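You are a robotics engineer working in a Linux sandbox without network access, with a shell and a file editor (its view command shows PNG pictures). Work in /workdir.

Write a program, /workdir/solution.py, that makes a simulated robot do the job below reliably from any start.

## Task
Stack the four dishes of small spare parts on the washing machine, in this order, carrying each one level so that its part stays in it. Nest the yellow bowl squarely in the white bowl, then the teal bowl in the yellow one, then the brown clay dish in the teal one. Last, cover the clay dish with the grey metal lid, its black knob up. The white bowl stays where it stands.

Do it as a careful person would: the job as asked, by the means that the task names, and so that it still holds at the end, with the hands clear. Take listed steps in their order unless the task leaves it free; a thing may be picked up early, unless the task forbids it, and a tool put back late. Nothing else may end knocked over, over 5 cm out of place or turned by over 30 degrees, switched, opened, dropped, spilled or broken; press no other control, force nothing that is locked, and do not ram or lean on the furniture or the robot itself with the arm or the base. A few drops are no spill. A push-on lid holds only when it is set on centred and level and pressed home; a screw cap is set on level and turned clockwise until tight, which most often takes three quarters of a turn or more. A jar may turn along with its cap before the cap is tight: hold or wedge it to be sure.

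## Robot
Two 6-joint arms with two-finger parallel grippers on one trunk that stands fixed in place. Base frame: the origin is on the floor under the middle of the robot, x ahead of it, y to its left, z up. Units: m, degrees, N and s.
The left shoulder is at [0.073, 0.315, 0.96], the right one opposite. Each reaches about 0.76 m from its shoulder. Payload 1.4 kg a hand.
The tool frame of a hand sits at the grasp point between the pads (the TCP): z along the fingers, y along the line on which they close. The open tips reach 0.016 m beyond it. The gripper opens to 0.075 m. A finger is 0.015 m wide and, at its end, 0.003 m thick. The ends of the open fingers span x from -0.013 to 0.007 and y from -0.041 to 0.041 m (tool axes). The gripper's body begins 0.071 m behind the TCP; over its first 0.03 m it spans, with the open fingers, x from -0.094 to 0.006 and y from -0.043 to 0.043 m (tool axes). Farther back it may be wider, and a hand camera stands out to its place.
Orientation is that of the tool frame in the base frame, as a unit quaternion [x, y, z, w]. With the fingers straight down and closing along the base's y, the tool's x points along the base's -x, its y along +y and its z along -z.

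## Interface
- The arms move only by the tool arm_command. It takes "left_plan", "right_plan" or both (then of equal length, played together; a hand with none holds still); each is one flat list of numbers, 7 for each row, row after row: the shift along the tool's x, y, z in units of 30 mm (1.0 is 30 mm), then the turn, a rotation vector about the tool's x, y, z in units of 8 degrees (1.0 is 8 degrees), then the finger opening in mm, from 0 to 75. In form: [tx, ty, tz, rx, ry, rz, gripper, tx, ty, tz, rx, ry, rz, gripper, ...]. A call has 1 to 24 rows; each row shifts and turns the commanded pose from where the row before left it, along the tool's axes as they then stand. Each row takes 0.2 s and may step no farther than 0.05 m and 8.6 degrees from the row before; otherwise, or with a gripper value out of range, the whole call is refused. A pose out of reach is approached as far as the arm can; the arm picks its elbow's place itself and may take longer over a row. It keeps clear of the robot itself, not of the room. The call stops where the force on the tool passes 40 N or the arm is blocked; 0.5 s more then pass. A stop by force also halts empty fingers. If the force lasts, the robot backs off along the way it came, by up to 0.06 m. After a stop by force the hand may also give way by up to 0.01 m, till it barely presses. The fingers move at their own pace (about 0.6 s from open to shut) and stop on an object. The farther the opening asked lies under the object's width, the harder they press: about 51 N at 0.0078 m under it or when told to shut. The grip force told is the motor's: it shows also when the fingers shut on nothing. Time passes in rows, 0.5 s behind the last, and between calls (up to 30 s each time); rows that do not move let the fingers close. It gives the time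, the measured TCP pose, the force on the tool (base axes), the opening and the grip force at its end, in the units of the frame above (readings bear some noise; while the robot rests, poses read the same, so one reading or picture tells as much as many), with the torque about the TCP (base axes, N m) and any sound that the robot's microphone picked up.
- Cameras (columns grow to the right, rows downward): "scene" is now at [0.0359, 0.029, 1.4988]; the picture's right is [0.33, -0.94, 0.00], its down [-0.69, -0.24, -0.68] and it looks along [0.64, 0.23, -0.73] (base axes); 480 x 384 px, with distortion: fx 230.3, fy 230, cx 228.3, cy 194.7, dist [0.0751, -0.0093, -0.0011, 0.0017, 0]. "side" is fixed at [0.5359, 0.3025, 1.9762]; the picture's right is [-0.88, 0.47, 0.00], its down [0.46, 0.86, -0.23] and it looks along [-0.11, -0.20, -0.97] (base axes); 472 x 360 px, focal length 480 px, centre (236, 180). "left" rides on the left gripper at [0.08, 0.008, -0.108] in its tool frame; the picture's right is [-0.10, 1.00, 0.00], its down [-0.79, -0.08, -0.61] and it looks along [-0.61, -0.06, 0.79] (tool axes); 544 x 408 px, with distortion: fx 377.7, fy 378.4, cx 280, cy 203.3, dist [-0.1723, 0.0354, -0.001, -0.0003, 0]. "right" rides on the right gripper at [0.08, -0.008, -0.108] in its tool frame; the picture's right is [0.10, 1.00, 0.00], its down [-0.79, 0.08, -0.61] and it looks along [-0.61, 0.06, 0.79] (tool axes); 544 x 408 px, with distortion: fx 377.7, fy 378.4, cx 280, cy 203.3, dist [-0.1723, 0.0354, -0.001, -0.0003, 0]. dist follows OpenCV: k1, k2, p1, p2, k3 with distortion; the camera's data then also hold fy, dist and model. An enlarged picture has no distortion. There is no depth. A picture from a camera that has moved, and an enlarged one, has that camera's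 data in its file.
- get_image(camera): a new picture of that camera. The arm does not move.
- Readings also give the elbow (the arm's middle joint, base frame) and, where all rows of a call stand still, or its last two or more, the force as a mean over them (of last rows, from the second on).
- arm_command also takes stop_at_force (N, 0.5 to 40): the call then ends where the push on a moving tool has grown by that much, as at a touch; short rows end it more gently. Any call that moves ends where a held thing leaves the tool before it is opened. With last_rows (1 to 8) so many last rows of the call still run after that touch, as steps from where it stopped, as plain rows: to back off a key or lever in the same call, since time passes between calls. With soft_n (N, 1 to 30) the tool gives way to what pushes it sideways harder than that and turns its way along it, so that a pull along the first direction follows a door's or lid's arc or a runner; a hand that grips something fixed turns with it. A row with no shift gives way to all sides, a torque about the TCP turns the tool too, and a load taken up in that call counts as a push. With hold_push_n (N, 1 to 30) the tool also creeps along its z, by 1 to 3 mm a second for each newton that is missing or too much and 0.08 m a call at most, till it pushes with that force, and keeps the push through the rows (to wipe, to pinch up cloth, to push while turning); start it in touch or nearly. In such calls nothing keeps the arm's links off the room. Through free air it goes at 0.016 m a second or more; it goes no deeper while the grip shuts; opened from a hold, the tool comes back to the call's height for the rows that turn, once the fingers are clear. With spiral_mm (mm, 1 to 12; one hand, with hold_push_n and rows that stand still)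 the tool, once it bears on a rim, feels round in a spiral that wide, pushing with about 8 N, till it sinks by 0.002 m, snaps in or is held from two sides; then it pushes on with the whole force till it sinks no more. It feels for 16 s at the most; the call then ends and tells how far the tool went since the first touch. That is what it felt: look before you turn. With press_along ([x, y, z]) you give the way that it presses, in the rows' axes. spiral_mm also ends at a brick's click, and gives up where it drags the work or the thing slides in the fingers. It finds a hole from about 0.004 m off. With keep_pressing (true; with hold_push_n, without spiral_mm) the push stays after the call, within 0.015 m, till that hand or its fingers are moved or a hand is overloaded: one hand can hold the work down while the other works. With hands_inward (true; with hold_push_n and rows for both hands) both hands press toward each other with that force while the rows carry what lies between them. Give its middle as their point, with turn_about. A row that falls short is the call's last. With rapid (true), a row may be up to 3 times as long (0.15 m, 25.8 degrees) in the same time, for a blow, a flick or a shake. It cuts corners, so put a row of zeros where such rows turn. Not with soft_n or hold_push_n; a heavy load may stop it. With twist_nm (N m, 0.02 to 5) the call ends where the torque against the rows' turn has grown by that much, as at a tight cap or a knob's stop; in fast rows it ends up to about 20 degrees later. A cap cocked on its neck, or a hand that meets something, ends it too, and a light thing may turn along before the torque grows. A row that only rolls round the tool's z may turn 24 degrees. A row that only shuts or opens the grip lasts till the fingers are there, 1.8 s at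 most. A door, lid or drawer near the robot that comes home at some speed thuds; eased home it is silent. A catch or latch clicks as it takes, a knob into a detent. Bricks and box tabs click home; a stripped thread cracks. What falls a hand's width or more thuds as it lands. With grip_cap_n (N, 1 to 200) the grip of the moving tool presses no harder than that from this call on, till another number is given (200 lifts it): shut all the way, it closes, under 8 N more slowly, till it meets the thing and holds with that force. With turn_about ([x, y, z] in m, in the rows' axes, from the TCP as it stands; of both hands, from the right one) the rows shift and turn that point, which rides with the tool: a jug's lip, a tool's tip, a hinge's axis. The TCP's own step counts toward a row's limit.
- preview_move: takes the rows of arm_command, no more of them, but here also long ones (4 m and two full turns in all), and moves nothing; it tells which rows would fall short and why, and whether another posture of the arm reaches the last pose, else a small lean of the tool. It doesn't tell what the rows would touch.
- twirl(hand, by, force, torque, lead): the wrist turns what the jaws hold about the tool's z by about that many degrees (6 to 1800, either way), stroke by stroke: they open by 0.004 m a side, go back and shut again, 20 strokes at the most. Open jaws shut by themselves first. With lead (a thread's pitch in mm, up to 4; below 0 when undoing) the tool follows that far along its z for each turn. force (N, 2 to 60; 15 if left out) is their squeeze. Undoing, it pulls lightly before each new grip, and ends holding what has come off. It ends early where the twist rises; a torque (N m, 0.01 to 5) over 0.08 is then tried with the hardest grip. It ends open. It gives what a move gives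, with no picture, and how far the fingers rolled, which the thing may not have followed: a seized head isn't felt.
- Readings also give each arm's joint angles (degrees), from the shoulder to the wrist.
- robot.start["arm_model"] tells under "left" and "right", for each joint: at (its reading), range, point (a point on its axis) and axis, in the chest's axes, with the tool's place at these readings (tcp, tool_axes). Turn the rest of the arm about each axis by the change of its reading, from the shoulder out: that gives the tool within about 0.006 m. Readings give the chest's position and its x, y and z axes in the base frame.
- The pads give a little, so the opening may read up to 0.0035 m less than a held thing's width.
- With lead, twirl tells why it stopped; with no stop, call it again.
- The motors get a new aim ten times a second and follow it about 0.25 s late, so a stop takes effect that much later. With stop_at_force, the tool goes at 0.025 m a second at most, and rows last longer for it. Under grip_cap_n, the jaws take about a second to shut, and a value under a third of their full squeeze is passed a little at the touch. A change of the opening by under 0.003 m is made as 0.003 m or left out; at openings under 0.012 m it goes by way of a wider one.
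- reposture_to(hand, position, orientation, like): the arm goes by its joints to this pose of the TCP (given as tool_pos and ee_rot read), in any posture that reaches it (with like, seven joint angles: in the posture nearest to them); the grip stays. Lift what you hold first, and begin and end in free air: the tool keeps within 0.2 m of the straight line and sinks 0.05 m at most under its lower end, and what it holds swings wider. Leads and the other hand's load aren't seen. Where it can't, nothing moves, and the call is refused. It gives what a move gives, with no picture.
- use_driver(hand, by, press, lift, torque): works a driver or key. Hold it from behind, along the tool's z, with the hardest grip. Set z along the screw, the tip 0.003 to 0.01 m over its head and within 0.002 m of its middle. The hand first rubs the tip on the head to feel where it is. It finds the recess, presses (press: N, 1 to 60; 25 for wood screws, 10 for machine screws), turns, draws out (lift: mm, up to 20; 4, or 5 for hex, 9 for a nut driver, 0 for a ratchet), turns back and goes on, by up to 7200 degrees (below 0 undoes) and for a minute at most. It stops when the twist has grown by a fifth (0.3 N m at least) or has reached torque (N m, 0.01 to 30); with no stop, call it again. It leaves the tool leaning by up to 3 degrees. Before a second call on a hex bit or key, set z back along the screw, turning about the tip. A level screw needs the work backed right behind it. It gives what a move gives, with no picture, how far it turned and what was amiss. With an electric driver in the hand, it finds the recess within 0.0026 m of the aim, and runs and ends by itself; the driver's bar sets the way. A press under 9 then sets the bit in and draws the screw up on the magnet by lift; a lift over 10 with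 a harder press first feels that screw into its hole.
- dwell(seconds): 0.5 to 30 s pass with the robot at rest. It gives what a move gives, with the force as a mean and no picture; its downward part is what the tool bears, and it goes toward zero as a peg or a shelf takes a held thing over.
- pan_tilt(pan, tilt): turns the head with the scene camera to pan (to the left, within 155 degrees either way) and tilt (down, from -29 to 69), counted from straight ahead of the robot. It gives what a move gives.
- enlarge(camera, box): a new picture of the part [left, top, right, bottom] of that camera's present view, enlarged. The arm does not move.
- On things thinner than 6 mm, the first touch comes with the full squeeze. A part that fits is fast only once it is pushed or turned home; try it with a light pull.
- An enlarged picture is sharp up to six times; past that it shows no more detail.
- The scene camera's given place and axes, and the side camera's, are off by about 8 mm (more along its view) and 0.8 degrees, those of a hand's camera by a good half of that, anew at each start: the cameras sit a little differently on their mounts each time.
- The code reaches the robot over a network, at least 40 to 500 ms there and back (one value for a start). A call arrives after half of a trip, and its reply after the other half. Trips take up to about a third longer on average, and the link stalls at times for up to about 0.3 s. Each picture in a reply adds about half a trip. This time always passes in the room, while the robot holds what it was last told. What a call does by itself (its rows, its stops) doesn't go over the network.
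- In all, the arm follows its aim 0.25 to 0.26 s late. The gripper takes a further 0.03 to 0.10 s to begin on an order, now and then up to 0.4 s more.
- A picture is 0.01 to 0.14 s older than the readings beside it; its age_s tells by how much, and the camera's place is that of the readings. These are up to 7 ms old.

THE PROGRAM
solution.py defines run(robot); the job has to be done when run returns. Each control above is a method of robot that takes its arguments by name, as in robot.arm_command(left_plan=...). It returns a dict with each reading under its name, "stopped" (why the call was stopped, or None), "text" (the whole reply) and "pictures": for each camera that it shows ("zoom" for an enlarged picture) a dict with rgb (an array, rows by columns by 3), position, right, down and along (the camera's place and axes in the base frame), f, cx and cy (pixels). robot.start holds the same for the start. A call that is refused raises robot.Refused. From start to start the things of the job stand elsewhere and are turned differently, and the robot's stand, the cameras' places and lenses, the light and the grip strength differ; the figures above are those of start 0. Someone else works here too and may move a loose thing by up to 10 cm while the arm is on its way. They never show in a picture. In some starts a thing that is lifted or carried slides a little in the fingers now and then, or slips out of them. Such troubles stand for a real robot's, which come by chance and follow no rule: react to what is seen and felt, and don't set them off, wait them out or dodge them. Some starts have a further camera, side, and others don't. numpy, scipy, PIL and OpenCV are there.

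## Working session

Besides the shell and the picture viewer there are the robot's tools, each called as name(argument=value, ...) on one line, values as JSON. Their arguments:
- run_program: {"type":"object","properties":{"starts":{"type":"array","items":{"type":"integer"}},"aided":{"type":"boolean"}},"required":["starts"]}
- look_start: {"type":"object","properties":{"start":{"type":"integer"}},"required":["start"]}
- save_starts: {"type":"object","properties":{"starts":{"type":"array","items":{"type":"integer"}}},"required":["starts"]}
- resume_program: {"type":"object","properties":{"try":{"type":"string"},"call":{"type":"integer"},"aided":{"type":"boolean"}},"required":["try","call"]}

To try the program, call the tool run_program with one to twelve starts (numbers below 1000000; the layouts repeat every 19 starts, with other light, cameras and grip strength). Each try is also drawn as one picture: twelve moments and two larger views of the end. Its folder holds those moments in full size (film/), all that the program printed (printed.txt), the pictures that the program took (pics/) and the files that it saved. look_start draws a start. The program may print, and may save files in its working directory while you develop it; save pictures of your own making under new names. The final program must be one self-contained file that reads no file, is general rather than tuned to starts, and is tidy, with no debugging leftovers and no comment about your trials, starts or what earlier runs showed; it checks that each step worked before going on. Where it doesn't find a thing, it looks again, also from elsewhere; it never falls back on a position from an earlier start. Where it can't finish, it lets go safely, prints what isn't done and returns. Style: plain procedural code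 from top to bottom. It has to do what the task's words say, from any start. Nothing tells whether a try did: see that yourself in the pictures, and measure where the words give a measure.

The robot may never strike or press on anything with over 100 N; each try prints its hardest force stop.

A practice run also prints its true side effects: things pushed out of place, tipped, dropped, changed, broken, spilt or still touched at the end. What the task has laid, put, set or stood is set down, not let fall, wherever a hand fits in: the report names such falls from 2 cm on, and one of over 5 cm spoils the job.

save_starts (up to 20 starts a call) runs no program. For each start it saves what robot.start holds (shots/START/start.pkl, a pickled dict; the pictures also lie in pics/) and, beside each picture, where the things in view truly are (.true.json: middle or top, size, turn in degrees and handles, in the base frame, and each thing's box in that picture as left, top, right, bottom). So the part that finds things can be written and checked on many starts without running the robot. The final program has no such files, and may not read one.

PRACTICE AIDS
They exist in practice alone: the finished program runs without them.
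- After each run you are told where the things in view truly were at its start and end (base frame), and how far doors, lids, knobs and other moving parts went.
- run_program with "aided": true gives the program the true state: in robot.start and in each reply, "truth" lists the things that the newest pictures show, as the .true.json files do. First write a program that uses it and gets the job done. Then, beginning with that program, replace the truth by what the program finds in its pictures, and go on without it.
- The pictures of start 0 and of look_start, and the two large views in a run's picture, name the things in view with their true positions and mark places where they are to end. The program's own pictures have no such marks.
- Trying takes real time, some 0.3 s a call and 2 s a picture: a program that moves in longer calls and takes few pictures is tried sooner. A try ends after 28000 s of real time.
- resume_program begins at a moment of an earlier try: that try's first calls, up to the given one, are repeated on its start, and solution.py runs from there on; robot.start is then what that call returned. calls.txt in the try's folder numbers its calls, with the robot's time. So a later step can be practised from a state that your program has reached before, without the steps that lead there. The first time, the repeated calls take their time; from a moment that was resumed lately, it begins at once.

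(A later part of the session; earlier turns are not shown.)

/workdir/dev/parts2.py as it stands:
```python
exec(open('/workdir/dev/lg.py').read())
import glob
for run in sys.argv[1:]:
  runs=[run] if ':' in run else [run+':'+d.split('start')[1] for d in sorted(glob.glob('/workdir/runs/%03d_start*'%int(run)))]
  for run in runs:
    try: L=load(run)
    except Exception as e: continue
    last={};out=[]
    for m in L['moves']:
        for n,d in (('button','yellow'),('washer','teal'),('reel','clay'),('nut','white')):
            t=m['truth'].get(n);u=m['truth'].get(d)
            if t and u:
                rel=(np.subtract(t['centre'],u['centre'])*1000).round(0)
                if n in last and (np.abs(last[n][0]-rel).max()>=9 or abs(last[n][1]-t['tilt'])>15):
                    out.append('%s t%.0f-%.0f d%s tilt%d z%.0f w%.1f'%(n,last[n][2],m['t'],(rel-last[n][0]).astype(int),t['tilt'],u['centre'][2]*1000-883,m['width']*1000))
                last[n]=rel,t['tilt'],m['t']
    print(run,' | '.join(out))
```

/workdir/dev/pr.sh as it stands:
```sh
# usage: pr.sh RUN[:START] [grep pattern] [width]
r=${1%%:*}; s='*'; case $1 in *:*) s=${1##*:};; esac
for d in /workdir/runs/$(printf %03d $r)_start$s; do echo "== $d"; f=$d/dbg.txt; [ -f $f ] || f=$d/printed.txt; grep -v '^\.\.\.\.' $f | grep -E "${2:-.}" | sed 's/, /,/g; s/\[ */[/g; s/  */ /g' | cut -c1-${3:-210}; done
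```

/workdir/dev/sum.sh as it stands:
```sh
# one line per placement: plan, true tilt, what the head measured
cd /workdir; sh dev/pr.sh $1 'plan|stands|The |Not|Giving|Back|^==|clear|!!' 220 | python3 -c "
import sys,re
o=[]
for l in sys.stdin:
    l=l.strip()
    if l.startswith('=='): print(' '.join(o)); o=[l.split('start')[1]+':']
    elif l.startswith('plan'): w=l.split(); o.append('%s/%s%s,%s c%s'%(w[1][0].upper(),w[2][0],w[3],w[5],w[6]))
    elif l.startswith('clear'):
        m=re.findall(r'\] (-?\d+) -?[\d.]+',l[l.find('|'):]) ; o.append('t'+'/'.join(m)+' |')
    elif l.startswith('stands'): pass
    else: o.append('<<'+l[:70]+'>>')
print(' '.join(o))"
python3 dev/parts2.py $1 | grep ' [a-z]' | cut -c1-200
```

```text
truly, at the start (base frame, m): plastic bowl middle [0.55, 0.316, 0.883], turned 90.0 degrees; breakfast bowl top [0.61, 0.116, 0.855], turned 90.0 degrees; plastic bowl middle [0.73, -0.074, 0.883], turned 90.0 degrees; mill bowl top [0.55, 0.316, 0.855], turned 90.0 degrees; clay bowl middle [0.73, 0.296, 0.878], turned 90.0 degrees; fruit bowl top [0.73, -0.074, 0.855], turned 90.0 degrees; pot lid middle [0.534, -0.071, 0.873], turned 104.0 degrees; tumble dryer power button middle [0.434, 0.62, 0.76], slid to -0.0 (shut 0.0, open 0.002); tumble dryer start button middle [0.434, 0.515, 0.76], slid to -0.0 (shut 0.0, open 0.002); washing machine start button middle [0.454, -0.125, 0.76], slid to -0.0 (shut 0.0, open 0.002); clothes peg middle [0.516, 0.624, 0.855], turned 53.0 degrees; arm of a yellow peg middle [0.526, 0.619, 0.855], turned to -0.0 degrees (shut 0.0, open 22.0); clothes peg middle [0.533, 0.52, 0.855], turned 121.0 degrees; arm of a red peg middle [0.541, 0.527, 0.855], turned to -0.0 degrees (shut 0.0, open 22.0); tumble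 dryer program dial middle [0.426, 0.775, 0.776], turned to -0.0 degrees (shut 0.0, open 315.0); clothes peg middle [0.531, 0.685, 0.855], turned -164.0 degrees
truly, at the end (base frame, m): plastic bowl middle [0.611, 0.117, 0.896], turned 88.0 degrees; breakfast bowl top [0.613, 0.116, 0.855], turned 87.0 degrees; plastic bowl middle [0.611, 0.117, 0.923], turned 124.0 degrees; mill bowl top [0.611, 0.117, 0.868], turned 88.0 degrees; clay bowl middle [0.615, 0.118, 0.956], turned 91.0 degrees; fruit bowl top [0.611, 0.117, 0.895], turned 124.0 degrees; pot lid middle [0.606, 0.117, 1.006], turned 122.0 degrees; clothes peg middle [0.533, 0.52, 0.855], turned 121.0 degrees; arm of a red peg middle [0.541, 0.527, 0.855], turned to -0.0 degrees (shut 0.0, open 22.0); clothes peg middle [0.516, 0.624, 0.855], turned 53.0 degrees; arm of a yellow peg middle [0.526, 0.619, 0.855], turned to -0.0 degrees (shut 0.0, open 22.0); clothes peg middle [0.556, 0.58, 0.855], turned 113.0 degrees; arm of a blue peg middle [0.565, 0.586, 0.855], turned to -0.0 degrees (shut 0.0, open 22.0); clothes peg middle [0.531, 0.685, 0.855], turned -164.0 degrees; arm of a pink peg middle [0.526, 0.695, 0.855], turned to -0.0 degrees (shut 0.0, open 22.0); arm of a green peg middle [0.621, 0.571, 0.855], turned to -0.0 degrees (shut 0.0, open 22.0)
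truly, parts that move: tumble dryer power button slides from 0 (shut) to 2 (open) mm: -0 at the start, -0 to -0 on the way, -0 at the end; tumble dryer start button slides from 0 (shut) to 2 (open) mm: -0 at the start, -0 to -0 on the way, -0 at the end; washing machine start button slides from 0 (shut) to 2 (open) mm: -0 at the start, -0 to -0 on the way, -0 at the end; arm of a yellow peg turns from 0 (shut) to 22 (open) degrees: -0 at the start, -0 to -0 on the way, -0 at the end; arm of a red peg turns from 0 (shut) to 22 (open) degrees: -0 at the start, -0 to -0 on the way, -0 at the end; tumble dryer program dial turns from 0 (shut) to 315 (open) degrees: -0 at the start, -0 to -0 on the way, -0 at the end; arm of a pink peg turns from 0 (shut) to 22 (open) degrees: -0 at the start, -0 to -0 on the way, -0 at the end; arm of a blue peg turns from 0 (shut) to 22 (open) degrees: -0 at the start, -0 to -0 on the way, -0 at the end
Done: the dishes are stacked and covered.

start 53: the program ran to its end; ended at 320 s after 259 calls; force stops 0; side effects: none; picture: runs/025_start53/film.png
truly, at the start (base frame, m): plastic bowl middle [0.5, 0.213, 0.883], turned 90.0 degrees; breakfast bowl top [0.56, 0.013, 0.855], turned 90.0 degrees; plastic bowl middle [0.68, -0.177, 0.883], turned 90.0 degrees; mill bowl top [0.5, 0.213, 0.855], turned 90.0 degrees; clay bowl middle [0.68, 0.193, 0.878], turned 90.0 degrees; fruit bowl top [0.68, -0.177, 0.855], turned 90.0 degrees; pot lid middle [0.5, -0.197, 0.873], turned 90.0 degrees; washing machine start button middle [0.404, -0.225, 0.76], slid to -0.0 (shut 0.0, open 0.002); tumble dryer start button middle [0.384, 0.415, 0.76], slid to -0.0 (shut 0.0, open 0.002); washing machine power button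 middle [0.404, -0.12, 0.76], slid to -0.0 (shut 0.0, open 0.002); coat button middle [0.5, 0.213, 0.857], turned 90.0 degrees; clothes peg middle [0.483, 0.42, 0.855], turned 121.0 degrees; arm of a red peg middle [0.491, 0.427, 0.855], turned to -0.0 degrees (shut 0.0, open 22.0); washing machine soap drawer middle [0.487, 0.216, 0.77], slid to 0.0 (shut 0.0, open 0.2); tumble dryer power button middle [0.384, 0.52, 0.76], slid to -0.0 (shut 0.0, open 0.002); clothes peg middle [0.506, 0.48, 0.855], turned 113.0 degrees
truly, at the end (base frame, m): plastic bowl middle [0.564, 0.012, 0.906], turned 73.0 degrees; breakfast bowl top [0.564, 0.012, 0.855], turned 90.0 degrees; plastic bowl middle [0.564, 0.013, 0.939], turned 98.0 degrees; mill bowl top [0.564, 0.011, 0.878], turned 73.0 degrees; clay bowl middle [0.568, 0.012, 0.974], turned 65.0 degrees; fruit bowl top [0.564, 0.013, 0.911], turned 98.0 degrees; pot lid middle [0.565, 0.014, 1.024], turned 108.0 degrees; clothes peg middle [0.466, 0.524, 0.855], turned 53.0 degrees; arm of a yellow peg middle [0.476, 0.519, 0.855], turned to -0.0 degrees (shut 0.0, open 22.0); clothes peg middle [0.481, 0.585, 0.855], turned -164.0 degrees; arm of a pink peg middle [0.476, 0.595, 0.855], turned to -0.0 degrees (shut 0.0, open 22.0); arm of a pink peg middle [0.465, 0.632, 0.855], turned to -0.0 degrees (shut 0.0, open 22.0); clothes peg middle [0.506, 0.48, 0.855], turned 113.0 degrees; clothes peg middle [0.465, 0.643, 0.855], turned -10.0 degrees; arm of a blue peg middle [0.515, 0.486, 0.855], turned to -0.0 degrees (shut 0.0, open 22.0); clothes peg middle [0.483, 0.42, 0.855], turned 121.0 degrees
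truly, parts that move: washing machine start button slides from 0 (shut) to 2 (open) mm: -0 at the start, -0 to -0 on the way, -0 at the end; tumble dryer start button slides from 0 (shut) to 2 (open) mm: -0 at the start, -0 to -0 on the way, -0 at the end; washing machine power button slides from 0 (shut) to 2 (open) mm: -0 at the start, -0 to -0 on the way, -0 at the end; arm of a red peg turns from 0 (shut) to 22 (open) degrees: -0 at the start, -0 to -0 on the way, -0 at the end; washing machine soap drawer slides from 0 (shut) to 200 (open) mm: 0 at the start, 0 to 0 on the way, 0 at the end; tumble dryer power button slides from 0 (shut) to 2 (open) mm: -0 at the start, -0 to -0 on the way, -0 at the end; arm of a yellow peg turns from 0 (shut) to 22 (open) degrees: -0 at the start, -0 to -0 on the way, -0 at the end; arm of a pink peg turns from 0 (shut) to 22 (open) degrees: -0 at the start, -0 to -0 on the way, -0 at the end
Done: the dishes are stacked and covered.

start 54: the program ran to its end; ended at 306 s after 268 calls; force stops 0; side effects: none; picture: runs/025_start54/film.png
truly, at the start (base frame, m): plastic bowl middle [0.544, 0.25, 0.883], turned 90.0 degrees; breakfast bowl top [0.604, 0.05, 0.855], turned 90.0 degrees; plastic bowl middle [0.724, -0.14, 0.883], turned 90.0 degrees; mill bowl top [0.544, 0.25, 0.855], turned 90.0 degrees; clay bowl middle [0.724, 0.23, 0.878], turned 90.0 degrees; fruit bowl top [0.724, -0.14, 0.855], turned 90.0 degrees; pot lid middle [0.514, -0.186, 0.873], turned 0.0 degrees; washing machine start button middle [0.404, -0.225, 0.76], slid to -0.0 (shut 0.0, open 0.002); clothes peg middle [0.483, 0.42, 0.855], turned 121.0 degrees; arm of a red peg middle [0.491, 0.427, 0.855], turned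 to -0.0 degrees (shut 0.0, open 22.0); coat button middle [0.544, 0.25, 0.857], turned 90.0 degrees; tumble dryer start button middle [0.384, 0.415, 0.76], slid to -0.0 (shut 0.0, open 0.002); washing machine soap drawer middle [0.487, 0.216, 0.77], slid to 0.0 (shut 0.0, open 0.2); clothes peg middle [0.506, 0.48, 0.855], turned 113.0 degrees; arm of a blue peg middle [0.515, 0.486, 0.855], turned to -0.0 degrees (shut 0.0, open 22.0); washing machine power button middle [0.404, -0.12, 0.76], slid to -0.0 (shut 0.0, open 0.002)
truly, at the end (base frame, m): plastic bowl middle [0.607, 0.05, 0.9], turned 80.0 degrees; breakfast bowl top [0.607, 0.05, 0.855], turned 90.0 degrees; plastic bowl middle [0.607, 0.051, 0.934], turned 102.0 degrees; mill bowl top [0.607, 0.05, 0.872], turned 80.0 degrees; clay bowl middle [0.609, 0.049, 0.969], turned 74.0 degrees; fruit bowl top [0.606, 0.052, 0.906], turned 102.0 degrees; pot lid middle [0.612, 0.048, 1.02], turned 22.0 degrees; clothes peg middle [0.466, 0.524, 0.855], turned 53.0 degrees; arm of a yellow peg middle [0.476, 0.519, 0.855], turned to -0.0 degrees (shut 0.0, open 22.0); clothes peg middle [0.481, 0.585, 0.855], turned -164.0 degrees; arm of a pink peg middle [0.476, 0.595, 0.855], turned to -0.0 degrees (shut 0.0, open 22.0); clothes peg middle [0.506, 0.48, 0.855], turned 113.0 degrees; arm of a pink peg middle [0.465, 0.632, 0.855], turned to -0.0 degrees (shut 0.0, open 22.0); arm of a blue peg middle [0.515, 0.486, 0.855], turned to -0.0 degrees (shut 0.0, open 22.0); clothes peg middle [0.465, 0.643, 0.855], turned -10.0 degrees; clothes peg middle [0.483, 0.42, 0.855], turned 121.0 degrees
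truly, parts that move: washing machine start button slides from 0 (shut) to 2 (open) mm: -0 at the start, -0 to -0 on the way, -0 at the end; arm of a red peg turns from 0 (shut) to 22 (open) degrees: -0 at the start, -0 to -0 on the way, -0 at the end; tumble dryer start button slides from 0 (shut) to 2 (open) mm: -0 at the start, -0 to -0 on the way, -0 at the end; washing machine soap drawer slides from 0 (shut) to 200 (open) mm: 0 at the start, 0 to 0 on the way, 0 at the end; arm of a blue peg turns from 0 (shut) to 22 (open) degrees: -0 at the start, -0 to -0 on the way, -0 at the end; washing machine power button slides from 0 (shut) to 2 (open) mm: -0 at the start, -0 to -0 on the way, -0 at the end; arm of a yellow peg turns from 0 (shut) to 22 (open) degrees: -0 at the start, -0 to -0 on the way, -0 at the end; arm of a pink peg turns from 0 (shut) to 22 (open) degrees: -0 at the start, -0 to -0 on the way, -0 at the end
Done: the dishes are stacked and covered.

start 55: the program ran to its end; ended at 436 s after 237 calls; force stops 1, the hardest at 40 N; side effects: none; picture: runs/025_start55/film.png
truly, at the start (base frame, m): plastic bowl middle [0.55, 0.329, 0.883], turned 90.0 degrees; breakfast bowl top [0.61, 0.129, 0.855], turned 90.0 degrees; plastic bowl middle [0.73, -0.061, 0.883], turned 90.0 degrees; mill bowl top [0.55, 0.329, 0.855], turned 90.0 degrees; clay bowl middle [0.73, 0.309, 0.878], turned 90.0 degrees; fruit bowl top [0.73, -0.061, 0.855], turned 90.0 degrees; pot lid middle [0.55, -0.081, 0.873], turned 90.0 degrees; tumble dryer power button middle [0.434, 0.62, 0.76], slid to -0.0 (shut 0.0, open 0.002); tumble dryer start button middle [0.434, 0.515, 0.76], slid to -0.0 (shut 0.0, open 0.002); washing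 machine start button middle [0.454, -0.125, 0.76], slid to -0.0 (shut 0.0, open 0.002); clothes peg middle [0.516, 0.624, 0.855], turned 53.0 degrees; arm of a yellow peg middle [0.526, 0.619, 0.855], turned to -0.0 degrees (shut 0.0, open 22.0); clothes peg middle [0.533, 0.52, 0.855], turned 121.0 degrees; tumble dryer program dial middle [0.426, 0.775, 0.776], turned to -0.0 degrees (shut 0.0, open 315.0); arm of a red peg middle [0.541, 0.527, 0.855], turned to -0.0 degrees (shut 0.0, open 22.0); clothes peg middle [0.531, 0.685, 0.855], turned -164.0 degrees
truly, at the end (base frame, m): plastic bowl middle [0.608, 0.137, 0.897], turned 88.0 degrees; breakfast bowl top [0.607, 0.136, 0.855], turned 91.0 degrees; plastic bowl middle [0.732, 0.023, 0.883], turned 95.0 degrees; mill bowl top [0.609, 0.138, 0.869], turned 88.0 degrees; clay bowl middle [0.73, 0.309, 0.878], turned 90.0 degrees; fruit bowl top [0.732, 0.023, 0.855], turned 95.0 degrees; pot lid middle [0.539, -0.088, 0.873], turned 91.0 degrees; clothes peg middle [0.533, 0.52, 0.855], turned 121.0 degrees; arm of a red peg middle [0.541, 0.527, 0.855], turned to -0.0 degrees (shut 0.0, open 22.0); clothes peg middle [0.516, 0.624, 0.855], turned 53.0 degrees; arm of a yellow peg middle [0.526, 0.619, 0.855], turned to -0.0 degrees (shut 0.0, open 22.0); clothes peg middle [0.556, 0.58, 0.855], turned 113.0 degrees; arm of a blue peg middle [0.565, 0.586, 0.855], turned to -0.0 degrees (shut 0.0, open 22.0); clothes peg middle [0.531, 0.685, 0.855], turned -164.0 degrees; arm of a pink peg middle [0.526, 0.695, 0.855], turned to -0.0 degrees (shut 0.0, open 22.0); arm of a green peg middle [0.621, 0.571, 0.855], turned to -0.0 degrees (shut 0.0, open 22.0)
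truly, parts that move: tumble dryer power button slides from 0 (shut) to 2 (open) mm: -0 at the start, -0 to -0 on the way, -0 at the end; tumble dryer start button slides from 0 (shut) to 2 (open) mm: -0 at the start, -0 to -0 on the way, -0 at the end; washing machine start button slides from 0 (shut) to 2 (open) mm: -0 at the start, -0 to -0 on the way, -0 at the end; arm of a yellow peg turns from 0 (shut) to 22 (open) degrees: -0 at the start, -0 to -0 on the way, -0 at the end; tumble dryer program dial turns from 0 (shut) to 315 (open) degrees: -0 at the start, -0 to -0 on the way, -0 at the end; arm of a red peg turns from 0 (shut) to 22 (open) degrees: -0 at the start, -0 to -0 on the way, -0 at the end; arm of a pink peg turns from 0 (shut) to 22 (open) degrees: -0 at the start, -0 to -0 on the way, -0 at the end; arm of a blue peg turns from 0 (shut) to 22 (open) degrees: -0 at the start, -0 to -0 on the way, -0 at the end
  !! t 151.3 stopped stopped in row 6 (right hand): the held thing left the tool; the commanded pose is now the measured
The teal bowl: the right arm didn't get there: stopped in row 6 (right hand): the held thing left the tool; the commande
  !! t 232.4 stopped stopped in row 8 (right hand): the held thing left the tool; the commanded pose is now the measured
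The teal bowl: the right arm didn't get there: stopped in row 8 (right hand): the held thing left the tool; the commande
  !! t 280.2 right hand out of reach, approached as far as the arm can row 6 (row 6: the arm is stretched; short by 0.00
The teal bowl: the right arm didn't get there: out of reach.
  !! t 328.1 right hand out of reach, approached as far as the arm can row 5 (row 5: the arm is stretched; short by 0.01
The teal bowl: the right arm didn't get there: out of reach.
  !! t 370.5 stopped stopped in row 2 (right hand): the force on the tool passed its limit at 40 N (the readings are fro
The teal bowl: the right arm didn't get there: stopped in row 2 (right hand): the force on the tool passed its limit at 
  !! t 414.6 right hand out of reach, approached as far as the arm can row 4 (row 4: the arm is stretched; short by 0.01
The teal bowl: the right arm didn't get there: out of reach.
Giving up: the teal bowl won't go on the stack.
Not stacked: teal bowl, clay dish, lid.
!! jump teal t 232.4 234.1 [0.746 0.028 0.891] [0.729 0.022 0.883] tool 0.13 -> 0.12
!! jump teal t 316.1 319.5 [0.724 0.018 0.883] [0.758 0.039 0.883] tool 0.13 -> 0.12

start 56: the program ran to its end; ended at 371 s after 301 calls; force stops 0; side effects: none; picture: runs/025_start56/film.png
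truly, at the start (base frame, m): plastic bowl middle [0.45, 0.281, 0.883], turned 90.0 degrees; breakfast bowl top [0.51, 0.081, 0.855], turned 90.0 degrees; plastic bowl middle [0.63, -0.109, 0.883], turned 90.0 degrees; mill bowl top [0.45, 0.281, 0.855], turned 90.0 degrees; clay bowl middle [0.63, 0.261, 0.878], turned 90.0 degrees; fruit bowl top [0.63, -0.109, 0.855], turned 90.0 degrees; pot lid middle [0.435, -0.153, 0.873], turned -66.0 degrees; coat button middle [0.45, 0.281, 0.857], turned 90.0 degrees; washing machine start button middle [0.354, -0.225, 0.76], slid to -0.0 (shut 0.0, open 0.002); tumble dryer start button middle [0.334, 0.415, 0.76], slid to -0.0 (shut 0.0, open 0.002); clothes peg middle [0.433, 0.42, 0.855], turned 121.0 degrees; arm of a red peg middle [0.441, 0.427, 0.855], turned to -0.0 degrees (shut 0.0, open 22.0); washing machine soap drawer middle [0.437, 0.216, 0.77], slid to 0.0 (shut 0.0, open 0.2); washing machine power button middle [0.354, -0.12, 0.76], slid to -0.0 (shut 0.0, open 0.002); clothes peg middle [0.456, 0.48, 0.855], turned 113.0 degrees; arm of a blue peg middle [0.465, 0.486, 0.855], turned to -0.0 degrees (shut 0.0, open 22.0)
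truly, at the end (base frame, m): plastic bowl middle [0.511, 0.087, 0.901], turned 79.0 degrees; breakfast bowl top [0.512, 0.087, 0.855], turned 90.0 degrees; plastic bowl middle [0.512, 0.087, 0.928], turned 79.0 degrees; mill bowl top [0.511, 0.087, 0.873], turned 79.0 degrees; clay bowl middle [0.515, 0.086, 0.961], turned 76.0 degrees; fruit bowl top [0.511, 0.087, 0.899], turned 79.0 degrees; pot lid middle [0.51, 0.089, 1.012], turned -41.0 degrees; clothes peg middle [0.416, 0.524, 0.855], turned 53.0 degrees; arm of a yellow peg middle [0.426, 0.519, 0.855], turned to -0.0 degrees (shut 0.0, open 22.0); clothes peg middle [0.431, 0.585, 0.855], turned -164.0 degrees; arm of a pink peg middle [0.426, 0.595, 0.855], turned to -0.0 degrees (shut 0.0, open 22.0); clothes peg middle [0.456, 0.48, 0.855], turned 113.0 degrees; arm of a blue peg middle [0.465, 0.486, 0.855], turned to -0.0 degrees (shut 0.0, open 22.0); arm of a pink peg middle [0.415, 0.632, 0.855], turned to -0.0 degrees (shut 0.0, open 22.0); arm of a red peg middle [0.441, 0.427, 0.855], turned to -0.0 degrees (shut 0.0, open 22.0); clothes peg middle [0.433, 0.42, 0.855], turned 121.0 degrees
truly, parts that move: washing machine start button slides from 0 (shut) to 2 (open) mm: -0 at the start, -0 to -0 on the way, -0 at the end; tumble dryer start button slides from 0 (shut) to 2 (open) mm: -0 at the start, -0 to -0 on the way, -0 at the end; arm of a red peg turns from 0 (shut) to 22 (open) degrees: -0 at the start, -0 to -0 on the way, -0 at the end; washing machine soap drawer slides from 0 (shut) to 200 (open) mm: 0 at the start, 0 to 0 on the way, 0 at the end; washing machine power button slides from 0 (shut) to 2 (open) mm: -0 at the start, -0 to -0 on the way, -0 at the end; arm of a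 blue peg turns from 0 (shut) to 22 (open) degrees: -0 at the start, -0 to -0 on the way, -0 at the end; arm of a yellow peg turns from 0 (shut) to 22 (open) degrees: -0 at the start, -0 to -0 on the way, -0 at the end; arm of a pink peg turns from 0 (shut) to 22 (open) degrees: -0 at the start, -0 to -0 on the way, -0 at the end
The teal bowl: the yellow bowl doesn't show under it.
Done: the dishes are stacked and covered.

start 57: the program ran to its end; ended at 290 s after 255 calls; force stops 0; side effects: none; picture: runs/025_start57/film.png
truly, at the start (base frame, m): plastic bowl middle [0.45, 0.314, 0.883], turned 90.0 degrees; breakfast bowl top [0.51, 0.114, 0.855], turned 90.0 degrees; plastic bowl middle [0.63, -0.076, 0.883], turned 90.0 degrees; mill bowl top [0.45, 0.314, 0.855], turned 90.0 degrees; clay bowl middle [0.63, 0.294, 0.878], turned 90.0 degrees; fruit bowl top [0.63, -0.076, 0.855], turned 90.0 degrees; pot lid middle [0.45, -0.096, 0.873], turned 90.0 degrees; tumble dryer power button middle [0.334, 0.62, 0.76], slid to -0.0 (shut 0.0, open 0.002); tumble dryer start button middle [0.334, 0.515, 0.76], slid to -0.0 (shut 0.0, open 0.002); clothes peg middle [0.416, 0.624, 0.855], turned 53.0 degrees; arm of a yellow peg middle [0.426, 0.619, 0.855], turned to -0.0 degrees (shut 0.0, open 22.0); clothes peg middle [0.433, 0.52, 0.855], turned 121.0 degrees; arm of a red peg middle [0.441, 0.527, 0.855], turned to -0.0 degrees (shut 0.0, open 22.0); clothes peg middle [0.456, 0.58, 0.855], turned 113.0 degrees; clothes peg middle [0.431, 0.685, 0.855], turned -164.0 degrees; arm of a pink peg middle [0.426, 0.695, 0.855], turned to -0.0 degrees (shut 0.0, open 22.0)
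truly, at the end (base frame, m): plastic bowl middle [0.509, 0.118, 0.896], turned 90.0 degrees; breakfast bowl top [0.508, 0.119, 0.855], turned 91.0 degrees; plastic bowl middle [0.509, 0.118, 0.923], turned 90.0 degrees; mill bowl top [0.509, 0.118, 0.868], turned 90.0 degrees; clay bowl middle [0.51, 0.119, 0.96], turned 76.0 degrees; fruit bowl top [0.509, 0.118, 0.895], turned 90.0 degrees; pot lid middle [0.508, 0.119, 1.011], turned 115.0 degrees; clothes peg middle [0.433, 0.52, 0.855], turned 121.0 degrees; arm of a red peg middle [0.441, 0.527, 0.855], turned to -0.0 degrees (shut 0.0, open 22.0); clothes peg middle [0.456, 0.58, 0.855], turned 113.0 degrees; arm of a blue peg middle [0.465, 0.586, 0.855], turned to -0.0 degrees (shut 0.0, open 22.0); arm of a yellow peg middle [0.426, 0.619, 0.855], turned to -0.0 degrees (shut 0.0, open 22.0); clothes peg middle [0.416, 0.624, 0.855], turned 53.0 degrees; arm of a green peg middle [0.521, 0.571, 0.855], turned to -0.0 degrees (shut 0.0, open 22.0); clothes peg middle [0.529, 0.532, 0.855], turned 4.0 degrees; arm of a yellow peg middle [0.532, 0.521, 0.855], turned to -0.0 degrees (shut 0.0, open 22.0)
truly, parts that move: tumble dryer power button slides from 0 (shut) to 2 (open) mm: -0 at the start, -0 to -0 on the way, -0 at the end; tumble dryer start button slides from 0 (shut) to 2 (open) mm: -0 at the start, -0 to -0 on the way, -0 at the end; arm of a yellow peg turns from 0 (shut) to 22 (open) degrees: -0 at the start, -0 to -0 on the way, -0 at the end; arm of a red peg turns from 0 (shut) to 22 (open) degrees: -0 at the start, -0 to -0 on the way, -0 at the end; arm of a pink peg turns from 0 (shut) to 22 (open) degrees: -0 at the start, -0 to -0 on the way, -0 at the end; washing machine start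 button slides from 0 (shut) to 2 (open) mm: -0 at the start, -0 to -0 on the way, -0 at the end; arm of a blue peg turns from 0 (shut) to 22 (open) degrees: -0 at the start, -0 to -0 on the way, -0 at the end; arm of a green peg turns from 0 (shut) to 22 (open) degrees: -0 at the start, -0 to -0 on the way, -0 at the end
Done: the dishes are stacked and covered.

start 58: the program ran to its end; ended at 334 s after 246 calls; force stops 0; side effects: none; picture: runs/025_start58/film.png
truly, at the start (base frame, m): plastic bowl middle [0.471, 0.25, 0.883], turned 90.0 degrees; breakfast bowl top [0.531, 0.05, 0.855], turned 90.0 degrees; plastic bowl middle [0.651, -0.14, 0.883], turned 90.0 degrees; mill bowl top [0.471, 0.25, 0.855], turned 90.0 degrees; clay bowl middle [0.651, 0.23, 0.878], turned 90.0 degrees; fruit bowl top [0.651, -0.14, 0.855], turned 90.0 degrees; pot lid middle [0.471, -0.16, 0.873], turned 90.0 degrees; washing machine start button middle [0.404, -0.225, 0.76], slid to -0.0 (shut 0.0, open 0.002); coat button middle [0.471, 0.25, 0.857], turned 90.0 degrees; tumble dryer start button middle [0.384, 0.415, 0.76], slid to -0.0 (shut 0.0, open 0.002); clothes peg middle [0.483, 0.42, 0.855], turned 121.0 degrees; washing machine power button middle [0.404, -0.12, 0.76], slid to -0.0 (shut 0.0, open 0.002); arm of a red peg middle [0.491, 0.427, 0.855], turned to -0.0 degrees (shut 0.0, open 22.0); washing machine soap drawer middle [0.487, 0.216, 0.77], slid to 0.0 (shut 0.0, open 0.2); clothes peg middle [0.506, 0.48, 0.855], turned 113.0 degrees; arm of a yellow peg middle [0.476, 0.519, 0.855], turned to -0.0 degrees (shut 0.0, open 22.0)
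truly, at the end (base frame, m): plastic bowl middle [0.536, 0.052, 0.906], turned 71.0 degrees; breakfast bowl top [0.536, 0.052, 0.855], turned 89.0 degrees; plastic bowl middle [0.536, 0.051, 0.939], turned 97.0 degrees; mill bowl top [0.535, 0.052, 0.878], turned 71.0 degrees; clay bowl middle [0.538, 0.052, 0.976], turned 71.0 degrees; fruit bowl top [0.536, 0.051, 0.911], turned 97.0 degrees; pot lid middle [0.54, 0.052, 1.027], turned 109.0 degrees; clothes peg middle [0.466, 0.524, 0.855], turned 53.0 degrees; arm of a yellow peg middle [0.476, 0.519, 0.855], turned to -0.0 degrees (shut 0.0, open 22.0); clothes peg middle [0.481, 0.585, 0.855], turned -164.0 degrees; arm of a pink peg middle [0.476, 0.595, 0.855], turned to -0.0 degrees (shut 0.0, open 22.0); clothes peg middle [0.506, 0.48, 0.855], turned 113.0 degrees; arm of a pink peg middle [0.465, 0.632, 0.855], turned to -0.0 degrees (shut 0.0, open 22.0); arm of a blue peg middle [0.515, 0.486, 0.855], turned to -0.0 degrees (shut 0.0, open 22.0); clothes peg middle [0.483, 0.42, 0.855], turned 121.0 degrees; clothes peg middle [0.465, 0.643, 0.855], turned -10.0 degrees
truly, parts that move: washing machine start button slides from 0 (shut) to 2 (open) mm: -0 at the start, -0 to -0 on the way, -0 at the end; tumble dryer start button slides from 0 (shut) to 2 (open) mm: -0 at the start, -0 to -0 on the way, -0 at the end; washing machine power button slides from 0 (shut) to 2 (open) mm: -0 at the start, -0 to -0 on the way, -0 at the end; arm of a red peg turns from 0 (shut) to 22 (open) degrees: -0 at the start, -0 to -0 on the way, -0 at the end; washing machine soap drawer slides from 0 (shut) to 200 (open) mm: 0 at the start, 0 to 0 on the way, 0 at the end; arm of a yellow peg turns from 0 (shut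) to 22 (open) degrees: -0 at the start, -0 to -0 on the way, -0 at the end; arm of a pink peg turns from 0 (shut) to 22 (open) degrees: -0 at the start, -0 to -0 on the way, -0 at the end; arm of a pink peg turns from 0 (shut) to 22 (open) degrees: -0 at the start, -0 to -0 on the way, -0 at the end
Done: the dishes are stacked and covered.

start 59: the program ran to its end; ended at 340 s after 257 calls; force stops 0; side effects: none; picture: runs/025_start59/film.png
truly, at the start (base frame, m): plastic bowl middle [0.527, 0.3, 0.883], turned 90.0 degrees; breakfast bowl top [0.587, 0.1, 0.855], turned 90.0 degrees; plastic bowl middle [0.707, -0.09, 0.883], turned 90.0 degrees; mill bowl top [0.527, 0.3, 0.855], turned 90.0 degrees; clay bowl middle [0.707, 0.28, 0.878], turned 90.0 degrees; fruit bowl top [0.707, -0.09, 0.855], turned 90.0 degrees; pot lid middle [0.502, -0.136, 0.873], turned -148.0 degrees; tumble dryer power button middle [0.384, 0.57, 0.76], slid to -0.0 (shut 0.0, open 0.002); washing machine start button middle [0.404, -0.175, 0.76], slid to -0.0 (shut 0.0, open 0.002); clothes peg middle [0.466, 0.574, 0.855], turned 53.0 degrees; arm of a yellow peg middle [0.476, 0.569, 0.855], turned to -0.0 degrees (shut 0.0, open 22.0); tumble dryer start button middle [0.384, 0.465, 0.76], slid to -0.0 (shut 0.0, open 0.002); tumble dryer program dial middle [0.376, 0.725, 0.776], turned to -0.0 degrees (shut 0.0, open 315.0); clothes peg middle [0.481, 0.635, 0.855], turned -164.0 degrees; arm of a pink peg middle [0.476, 0.645, 0.855], turned to -0.0 degrees (shut 0.0, open 22.0); arm of a pink peg middle [0.465, 0.682, 0.855], turned to -0.0 degrees (shut 0.0, open 22.0)
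truly, at the end (base frame, m): plastic bowl middle [0.589, 0.106, 0.896], turned 87.0 degrees; breakfast bowl top [0.589, 0.106, 0.855], turned 90.0 degrees; plastic bowl middle [0.59, 0.106, 0.93], turned 104.0 degrees; mill bowl top [0.589, 0.106, 0.868], turned 87.0 degrees; clay bowl middle [0.591, 0.106, 0.967], turned 78.0 degrees; fruit bowl top [0.591, 0.106, 0.902], turned 104.0 degrees; pot lid middle [0.59, 0.107, 1.018], turned -124.0 degrees; clothes peg middle [0.466, 0.574, 0.855], turned 53.0 degrees; arm of a yellow peg middle [0.476, 0.569, 0.855], turned to -0.0 degrees (shut 0.0, open 22.0); clothes peg middle [0.483, 0.47, 0.855], turned 121.0 degrees; arm of a red peg middle [0.491, 0.477, 0.855], turned to -0.0 degrees (shut 0.0, open 22.0); clothes peg middle [0.506, 0.53, 0.855], turned 113.0 degrees; arm of a blue peg middle [0.515, 0.536, 0.855], turned to -0.0 degrees (shut 0.0, open 22.0); clothes peg middle [0.481, 0.635, 0.855], turned -164.0 degrees; arm of a pink peg middle [0.476, 0.645, 0.855], turned to -0.0 degrees (shut 0.0, open 22.0); arm of a pink peg middle [0.465, 0.682, 0.855], turned to -0.0 degrees (shut 0.0, open 22.0)
truly, parts that move: tumble dryer power button slides from 0 (shut) to 2 (open) mm: -0 at the start, -0 to -0 on the way, -0 at the end; washing machine start button slides from 0 (shut) to 2 (open) mm: -0 at the start, -0 to -0 on the way, -0 at the end; arm of a yellow peg turns from 0 (shut) to 22 (open) degrees: -0 at the start, -0 to -0 on the way, -0 at the end; tumble dryer start button slides from 0 (shut) to 2 (open) mm: -0 at the start, -0 to -0 on the way, -0 at the end; tumble dryer program dial turns from 0 (shut) to 315 (open) degrees: -0 at the start, -0 to -0 on the way, -0 at the end; arm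 of a pink peg turns from 0 (shut) to 22 (open) degrees: -0 at the start, -0 to -0 on the way, -0 at the end; arm of a pink peg turns from 0 (shut) to 22 (open) degrees: -0 at the start, -0 to -0 on the way, -0 at the end; arm of a red peg turns from 0 (shut) to 22 (open) degrees: -0 at the start, -0 to -0 on the way, -0 at the end
Done: the dishes are stacked and covered.

start 60: the program ran to its end; ended at 432 s after 292 calls; force stops 0; side effects: none; picture: runs/025_start60/film.png
truly, at the start (base frame, m): plastic bowl middle [0.5, 0.257, 0.883], turned 90.0 degrees; breakfast bowl top [0.56, 0.057, 0.855], turned 90.0 degrees; plastic bowl middle [0.68, -0.133, 0.883], turned 90.0 degrees; mill bowl top [0.5, 0.257, 0.855], turned 90.0 degrees; clay bowl middle [0.68, 0.237, 0.878], turned 90.0 degrees; fruit bowl top [0.68, -0.133, 0.855], turned 90.0 degrees; pot lid middle [0.49, -0.138, 0.873], turned -12.0 degrees; washing machine start button middle [0.404, -0.175, 0.76], slid to -0.0 (shut 0.0, open 0.002); coat button middle [0.5, 0.257, 0.857], turned 90.0 degrees; washing machine soap drawer middle [0.487, 0.266, 0.77], slid to 0.0 (shut 0.0, open 0.2); tumble dryer start button middle [0.384, 0.465, 0.76], slid to -0.0 (shut 0.0, open 0.002); clothes peg middle [0.483, 0.47, 0.855], turned 121.0 degrees; arm of a red peg middle [0.491, 0.477, 0.855], turned to -0.0 degrees (shut 0.0, open 22.0); washing machine program dial middle [0.396, 0.085, 0.776], turned to -0.0 degrees (shut 0.0, open 315.0); washing machine power button middle [0.404, -0.07, 0.76], slid to -0.0 (shut 0.0, open 0.002); clothes peg middle [0.506, 0.53, 0.855], turned 113.0 degrees
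truly, at the end (base frame, m): plastic bowl middle [0.561, 0.056, 0.906], turned 71.0 degrees; breakfast bowl top [0.561, 0.057, 0.855], turned 89.0 degrees; plastic bowl middle [0.561, 0.057, 0.933], turned 107.0 degrees; mill bowl top [0.561, 0.056, 0.878], turned 71.0 degrees; clay bowl middle [0.564, 0.059, 0.968], turned 68.0 degrees; fruit bowl top [0.56, 0.056, 0.905], turned 107.0 degrees; pot lid middle [0.563, 0.06, 1.019], turned 7.0 degrees; clothes peg middle [0.466, 0.574, 0.855], turned 53.0 degrees; arm of a yellow peg middle [0.476, 0.569, 0.855], turned to -0.0 degrees (shut 0.0, open 22.0); clothes peg middle [0.483, 0.47, 0.855], turned 121.0 degrees; arm of a red peg middle [0.491, 0.477, 0.855], turned to -0.0 degrees (shut 0.0, open 22.0); clothes peg middle [0.506, 0.53, 0.855], turned 113.0 degrees; arm of a blue peg middle [0.515, 0.536, 0.855], turned to -0.0 degrees (shut 0.0, open 22.0); clothes peg middle [0.481, 0.635, 0.855], turned -164.0 degrees; arm of a pink peg middle [0.476, 0.645, 0.855], turned to -0.0 degrees (shut 0.0, open 22.0); arm of a pink peg middle [0.465, 0.682, 0.855], turned to -0.0 degrees (shut 0.0, open 22.0)
truly, parts that move: washing machine start button slides from 0 (shut) to 2 (open) mm: -0 at the start, -0 to -0 on the way, -0 at the end; washing machine soap drawer slides from 0 (shut) to 200 (open) mm: 0 at the start, 0 to 0 on the way, 0 at the end; tumble dryer start button slides from 0 (shut) to 2 (open) mm: -0 at the start, -0 to -0 on the way, -0 at the end; arm of a red peg turns from 0 (shut) to 22 (open) degrees: -0 at the start, -0 to -0 on the way, -0 at the end; washing machine program dial turns from 0 (shut) to 315 (open) degrees: -0 at the start, -0 to -0 on the way, -0 at the end; washing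 machine power button slides from 0 (shut) to 2 (open) mm: -0 at the start, -0 to -0 on the way, -0 at the end; arm of a yellow peg turns from 0 (shut) to 22 (open) degrees: -0 at the start, -0 to -0 on the way, -0 at the end; arm of a blue peg turns from 0 (shut) to 22 (open) degrees: -0 at the start, -0 to -0 on the way, -0 at the end
  !! t 48.1 stopped stopped in row 6 (left hand): the held thing left the tool; the commanded pose is now the measured o
The yellow bowl: the left arm didn't get there: stopped in row 6 (left hand): the held thing left the tool; the commande
Done: the dishes are stacked and covered.
!! jump yellow t 48.1 49.7 [0.509 0.228 0.885] [0.509 0.216 0.883] tool 0.11 -> 0.12
```

```bash
cd /workdir && sh dev/sum.sh 25 | cut -c1-260; sh dev/pr.sh 25:55 | sed -n '/begin teal/,$p' | grep -v "scene \(clay\|lid\|yellow\)\|stands? yellow" | cut -c1-215
```

```text
49: Y/l120,45 c0.4 t-1/0 | T/r140,60 c6.2 <<The teal bowl: the head doesn't see it in the hand.>> T/r140,60 c10.1 t0/0 | C/l130,55 c2.6 t0/1 | L/l90,55 c3.9 t1/1 |
50: Y/l120,40 c0.3 t-1/2 | T/r-120,45 c0.5 t2/1 | C/l130,40 c0.3 t3/3 | L/l90,50 c0.7 t3/3 |
51: Y/l120,40 c0.3 t-1/1 | T/r-130,40 c0.3 t1/1 | C/l120,40 c0.3 t1/5 | L/l90,40 c0.4 t5/5 |
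52: Y/l120,40 c0.3 t-1/2 | T/r130,65 c8.7 t0/2 | C/l130,50 c1.9 t0/9 | C/l110,65 c4.3 t0/7 | L/l90,50 c0.9 t8/8 |
53: Y/l120,40 c0.3 t-1/1 | T/r-120,45 c0.4 t1/1 | C/l130,45 c0.4 t1/4 | L/l90,55 c2.5 t4/4 |
54: Y/l120,45 c0.4 t-1/1 | T/r-120,55 c2.8 t0/1 | C/l130,50 c1.6 t1/2 | L/l90,55 c2.4 t3/3 |
55: Y/l120,40 c0.3 t-1/3 | T/r140,65 c14.6 <<!! t 151.3 stopped stopped in row 6 (right hand): the held thing left >> <<The teal bowl: the right arm didn't get there: stopped in row 6 (right>> T/r140,65 c21.9 <<!! t 232.4 stopped stopped in row 8 (right hand):
56: Y/l120,40 c0.3 t-1/1 | T/r-130,45 c0.4 <<The teal bowl: the yellow bowl doesn't show under it.>> T/r-110,45 c0.6 t0/2 | C/l120,40 c0.3 t0/6 | L/l90,40 c0.2 t7/7 |
57: Y/l120,40 c0.3 t-1/1 | T/r-120,50 c0.8 t0/1 | C/l120,40 c0.3 t0/2 | L/l90,40 c0.4 t1/1 |
58: Y/l120,40 c0.3 t-1/1 | T/r-120,45 c0.4 t1/2 | C/l120,40 c0.6 t1/0 | L/l90,50 c0.7 t0/0 |
59: Y/l120,40 c0.3 t-1/3 | T/r140,60 c5.3 t0/3 | C/l130,45 c0.8 t2/2 | L/l90,50 c0.7 t2/2 |
60: Y/l120,40 c0.3 <<!! t 48.1 stopped stopped in row 6 (left hand): the held thing left th>> <<The yellow bowl: the left arm didn't get there: stopped in row 6 (left>> Y/l140,40 c0.5 t-1/1 | T/r-120,50 c0.8 t1/0 | C/l130,40 c0.4 t2/2 | L/l90,50 c0.7 t3/3 | <<
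25:49 button t34-38 d[ 9 -1  0] tilt2 z1 w2.6
25:50 button t40-45 d[11 -1  0] tilt1 z1 w2.6
25:55 button t42-48 d[ -9 -12   0] tilt2 z2 w2.5 | washer t148-151 d[35  8  5] tilt155 z0 w0.0 | washer t229-232 d[-25 -10   0] tilt74 z8 w0.0 | washer t232-234 d[ 0  5 -5] tilt0 z0 w10.9
25:56 button t33-37 d[10  1 -1] tilt3 z2 w2.7
25:58 button t41-43 d[  3 -11   0] tilt1 z15 w2.5
25:59 button t34-39 d[-9 -8 -1] tilt2 z2 w2.5 | washer t109-114 d[17 11  1] tilt2 z1 w2.5
25:60 button t46-48 d[-12 -24   7] tilt41 z2 w0.0 | button t48-50 d[-5 45 -7] tilt0 z0 w11.0 | button t88-93 d[ -5 -20  -1] tilt2 z2 w2.7
snap begin teal call 79
plan teal right 140 120 65 14.6
 fit 36 right teal d [9.8 6.2 4.9] tilt [-2.3 -1.7] m 0.79 c 1 dbt 0.6 err [-0. 5. 14.]
 fit 37 right teal d [-2. 10.2 0.5] tilt [-2.2 -1.3] m 0.80 c 1 dbt 1.8 err [-2. 15. 14.]
 fit 38 right teal d [0.4 -0.3 0.6] tilt [-2.2 -1.3] m 0.55 c 1 dbt 0.6 err [-2. 14. 15.]
 before close t 139.1 w 0.045 0.0 F [-12.6,-3.6,-1.1] lag [-1. 1. 1.] | yellow [0.608,0.137,0.897] 3 88.0 | teal [0.73,-0.061,0.883] 0 90.0 | part [0. 0.] 0
 touch t 144.4 w 0.0043 8.1 F [1.6,-0.4,0.0] lag [0. 1. -1.] | yellow [0.608,0.137,0.897] 3 88.0 | teal [0.731,-0.047,0.885] 4 102.0 | part [3. -2.] 4
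 closed t 145.8 w 0.0043 15.5 F [-0.4,-1.2,1.3] lag [1. 1. -1.] | yellow [0.608,0.137,0.897] 3 88.0 | teal [0.731,-0.047,0.885] 4 102.0 | part [3. -2.] 4
 fit 39 scene teal d [-0.9 11.8 1.4] tilt [-1. -3.1] m 0.46 c 1 dbt 3.2 err [-12. -2. 10.]
 lifted t 147.5 w 0.004 14.9 F [-3.4,-1.2,-2.6] lag [-1. -0. -0.] | yellow [0.608,0.137,0.897] 3 88.0 | teal [0.729,-0.048,0.9] 3 101.0 | part [2. -1.] 3
 !! t 151.3 stopped stopped in row 6 (right hand): the held thing left the tool; the commanded pose is now the measured one
The teal bowl: the right arm didn't get there: stopped in row 6 (right hand): the held thing left the tool; the commanded pose is now the measured one.
 SETBACK t 151.3 w 0.0 30.6 F [1.3,0.1,-0.6] lag [0. 0. 0.] | yellow [0.608,0.137,0.897] 3 88.0 | teal [0.731,-0.024,0.883] 0 110.0 | part [37. 7.] 155
 fit 40 scene teal d [-11.6 2.4 -12.4] tilt [3.5 -0.1] m 0.09 c 0 dbt 4.5 err [-149. 160. 41.]
 fit 41 scene teal d [5.1 -0. 6.5] tilt [-0.6 -1.8] m 0.08 c 1 dbt 7.0 err [-7. -39. 15.]
 fit 41 scene teal d [0.2 36.6 0.8] tilt [0.7 -0.5] m 0.73 c 1 dbt 1.9 err [-12. -3. 9.]
 stands? teal [123.8 -160.1 -44.2] [0.7 -0.5]
snap begin teal call 109
plan teal right 140 120 65 21.9
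 fit 45 right teal d [8.4 6.6 6.4] tilt [-1.9 -1.7] m 0.76 c 1 dbt 1.0 err [-2. 5. 16.]
 fit 46 right teal d [-0.9 2. -2.5] tilt [-1.2 -1.3] m 0.71 c 1 dbt 3.3 err [-4. 6. 13.]
 fit 47 right teal d [2.5 -0.8 0.3] tilt [-1.2 -1.3] m 0.46 c 1 dbt 0.7 err [-0. 6. 14.]
 fit 48 right teal d [-5.9 1.9 -2.6] tilt [-1.2 -1.3] m 0.55 c 1 dbt 0.5 err [-0. 11. 11.]
 fit 49 right teal d [-1.7 0.3 1.4] tilt [-1.2 -1.3] m 0.68 c 1 dbt 0.6 err [-2. 12. 12.]
 before close t 217.7 w 0.045 0.1 F [-9.5,-3.5,-0.5] lag [-8. -3. -19.] | yellow [0.608,0.137,0.897] 3 88.0 | teal [0.724,-0.028,0.883] 0 110.0 | part [37. 7.] 157
 touch t 222.4 w 0.0115 2.8 F [10.2,3.3,1.4] lag [-6. -2. -27.] | yellow [0.608,0.137,0.897] 3 88.0 | teal [0.721,-0.023,0.884] 2 113.0 | part [36. 9.] 155
 closed t 223.8 w 0.0109 21.8 F [1.3,-0.4,0.2] lag [-6. -2. -27.] | yellow [0.608,0.137,0.897] 3 88.0 | teal [0.721,-0.024,0.884] 2 113.0 | part [36. 9.] 155
 fit 50 scene teal d [-8.7 1.6 -1. ] tilt [0.1 -0.5] m 0.47 c 1 dbt 2.8 err [-12. -2. 9.]
 lifted t 228.6 w 0.0109 21.2 F [12.6,4.1,-1.0] lag [-10. -3. -38.] | yellow [0.608,0.137,0.897] 3 88.0 | teal [0.715,-0.026,0.886] 1 112.0 | part [36. 8.] 156
 !! t 232.4 stopped stopped in row 8 (right hand): the held thing left the tool; the commanded pose is now the measured one
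The teal bowl: the right arm didn't get there: stopped in row 8 (right hand): the held thing left the tool; the commanded pose is now the measured one.
 SETBACK t 232.4 w 0.0 0.2 F [-2.3,-1.0,-0.6] lag [0. 0. 0.] | yellow [0.608,0.137,0.897] 3 88.0 | teal [0.746,0.028,0.891] 18 104.0 | part [11. -2.] 74
 fit 51 scene teal d [-10.4 1.5 -15.1] tilt [2.1 0.6] m 0.09 c 0 dbt 4.7 err [-145. 112. 38.]
 fit 52 scene teal d [5.9 -1.6 8.9] tilt [-0.8 0.2] m 0.07 c 1 dbt 6.6 err [-4. -51. 18.]
 fit 52 scene teal d [-2. 45.8 0.5] tilt [0.8 -0.3] m 0.78 c 1 dbt 1.9 err [-12. -3. 10.]
 stands? teal [121.3 -114.6 -42.8] [0.8 -0.3]
snap begin teal call 155
plan teal right -130 -120 65 122.5
 fit 56 right teal d [10.1 10.9 8.4] tilt [-3. -3.2] m 0.66 c 1 dbt 0.8 err [-0. 9. 18.]
 fit 57 right teal d [6.5 -3.7 -0.2] tilt [-2.2 -3.5] m 0.73 c 1 dbt 1.4 err [6. 6. 18.]
 !! t 280.2 right hand out of reach,approached as far as the arm can row 6 (row 6: the arm is stretched; short by 0.004 m and 0.0 degrees)
The teal bowl: the right arm didn't get there: out of reach.
 SETBACK t 280.2 w 0.045 0.0 F [-6.6,-3.3,4.1] lag [0. 0. 0.] | yellow [0.608,0.137,0.897] 3 88.0 | teal [0.729,0.022,0.883] 0 98.0 | part [11. 3.] 0
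 fit 58 scene teal d [-12.3 -3.9 -16.3] tilt [-0.3 -2.6] m 0.10 c 0 dbt 4.4 err [-140. 113. 37.]
 fit 59 scene teal d [-3.5 -3.6 -1. ] tilt [0.6 -0.4] m 0.81 c 1 dbt 1.7 err [-11. -3. 9.]
 stands? teal [117.8 -118.2 -43.8] [0.6 -0.4]
snap begin teal call 176
plan teal right -130 -120 65 21.3
 fit 63 right teal d [17.6 7.3 11.3] tilt [-2.4 -3.3] m 0.45 c 1 dbt 1.2 err [9. 6. 20.]
 fit 64 right teal d [-1. 9.6 9.2] tilt [-2.8 -3.1] m 0.16 c 1 dbt 2.3 err [-26. -5. 30.]
 fit 64 right teal d [35. 20.4 1.1] tilt [-2.4 -3.5] m 0.59 c 1 dbt 2.4 err [10. 6. 21.]
 !! t 328.1 right hand out of reach,approached as far as the arm can row 5 (row 5: the arm is stretched; short by 0.013 m and 0.0 degrees)
The teal bowl: the right arm didn't get there: out of reach.
 SETBACK t 328.1 w 0.045 0.1 F [-4.0,-0.8,4.0] lag [0. 0. 0.] | yellow [0.608,0.137,0.897] 3 88.0 | teal [0.758,0.039,0.883] 0 97.0 | part [11. 4.] 0
 fit 65 scene teal d [-11.8 -3.7 -16.9] tilt [-0.4 -2.6] m 0.11 c 0 dbt 4.6 err [-174. 92. 36.]
 fit 66 scene teal d [32.2 21.4 2.1] tilt [1. -0.3] m 0.80 c 1 dbt 2.0 err [-13. -2. 11.]
 stands? teal [150. -96.8 -41.8] [1. -0.3]
snap begin teal call 198
plan teal right -120 -120 65 147.8
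 fit 70 right teal d [15.4 9.2 10.1] tilt [-2.6 -2.9] m 0.55 c 1 dbt 1.2 err [5. 8. 21.]
 !! t 370.5 stopped stopped in row 2 (right hand): the force on the tool passed its limit at 40 N (the readings are from after the stop); the commanded pose is now the measured one
The teal bowl: the right arm didn't get there: stopped in row 2 (right hand): the force on the tool passed its limit at 40 N (the readings are from after the stop); the commanded pose is now the measured one.
 SETBACK t 370.5 w 0.075 0.1 F [-3.0,-2.0,-0.9] lag [0. 0. 0.] | yellow [0.608,0.137,0.897] 3 88.0 | teal [0.749,0.036,0.887] 7 100.0 | part [14. 5.] 7
 fit 71 scene teal d [-10.6 1.7 -12.4] tilt [4.1 -0.5] m 0.09 c 0 dbt 4.6 err [-157. 104. 41.]
 fit 72 scene teal d [-16.6 -7.8 -1.4] tilt [0.7 -0.3] m 0.77 c 1 dbt 1.9 err [-11. -2. 10.]
 stands? teal [133.6 -104.6 -43.4] [0.7 -0.3]
snap begin teal call 217
plan teal right -120 -120 65 131.3
 fit 76 right teal d [12.2 9.3 10.8] tilt [-3. -3.] m 0.65 c 1 dbt 0.8 err [3. 9. 21.]
 fit 77 right teal d [-0.3 -2.8 -2.5] tilt [-2.3 -2.9] m 0.76 c 1 dbt 2.8 err [2. 6. 18.]
 !! t 414.6 right hand out of reach,approached as far as the arm can row 4 (row 4: the arm is stretched; short by 0.013 m and 0.0 degrees)
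The teal bowl: the right arm didn't get there: out of reach.
 SETBACK t 414.6 w 0.045 0.1 F [-6.3,-2.1,3.1] lag [0. 0. 0.] | yellow [0.608,0.137,0.897] 3 88.0 | teal [0.739,0.03,0.885] 4 98.0 | part [12. 5.] 4
 fit 78 scene teal d [-11. -3.5 -16.7] tilt [0.2 -1.9] m 0.10 c 0 dbt 4.5 err [-148. 108. 36.]
 fit 79 scene teal d [-8.6 -8.1 -0.4] tilt [0.5 -0.4] m 0.80 c 1 dbt 1.8 err [-12. -2. 9.]
 stands? teal [124.9 -112.7 -43.7] [0.5 -0.4]
Giving up: the teal bowl won't go on the stack.
Not stacked: teal bowl,clay dish,lid.
!! jump teal t 232.4 234.1 [0.746 0.028 0.891] [0.729 0.022 0.883] tool 0.13 -> 0.12
!! jump teal t 316.1 319.5 [0.724 0.018 0.883] [0.758 0.039 0.883] tool 0.13 -> 0.12
```

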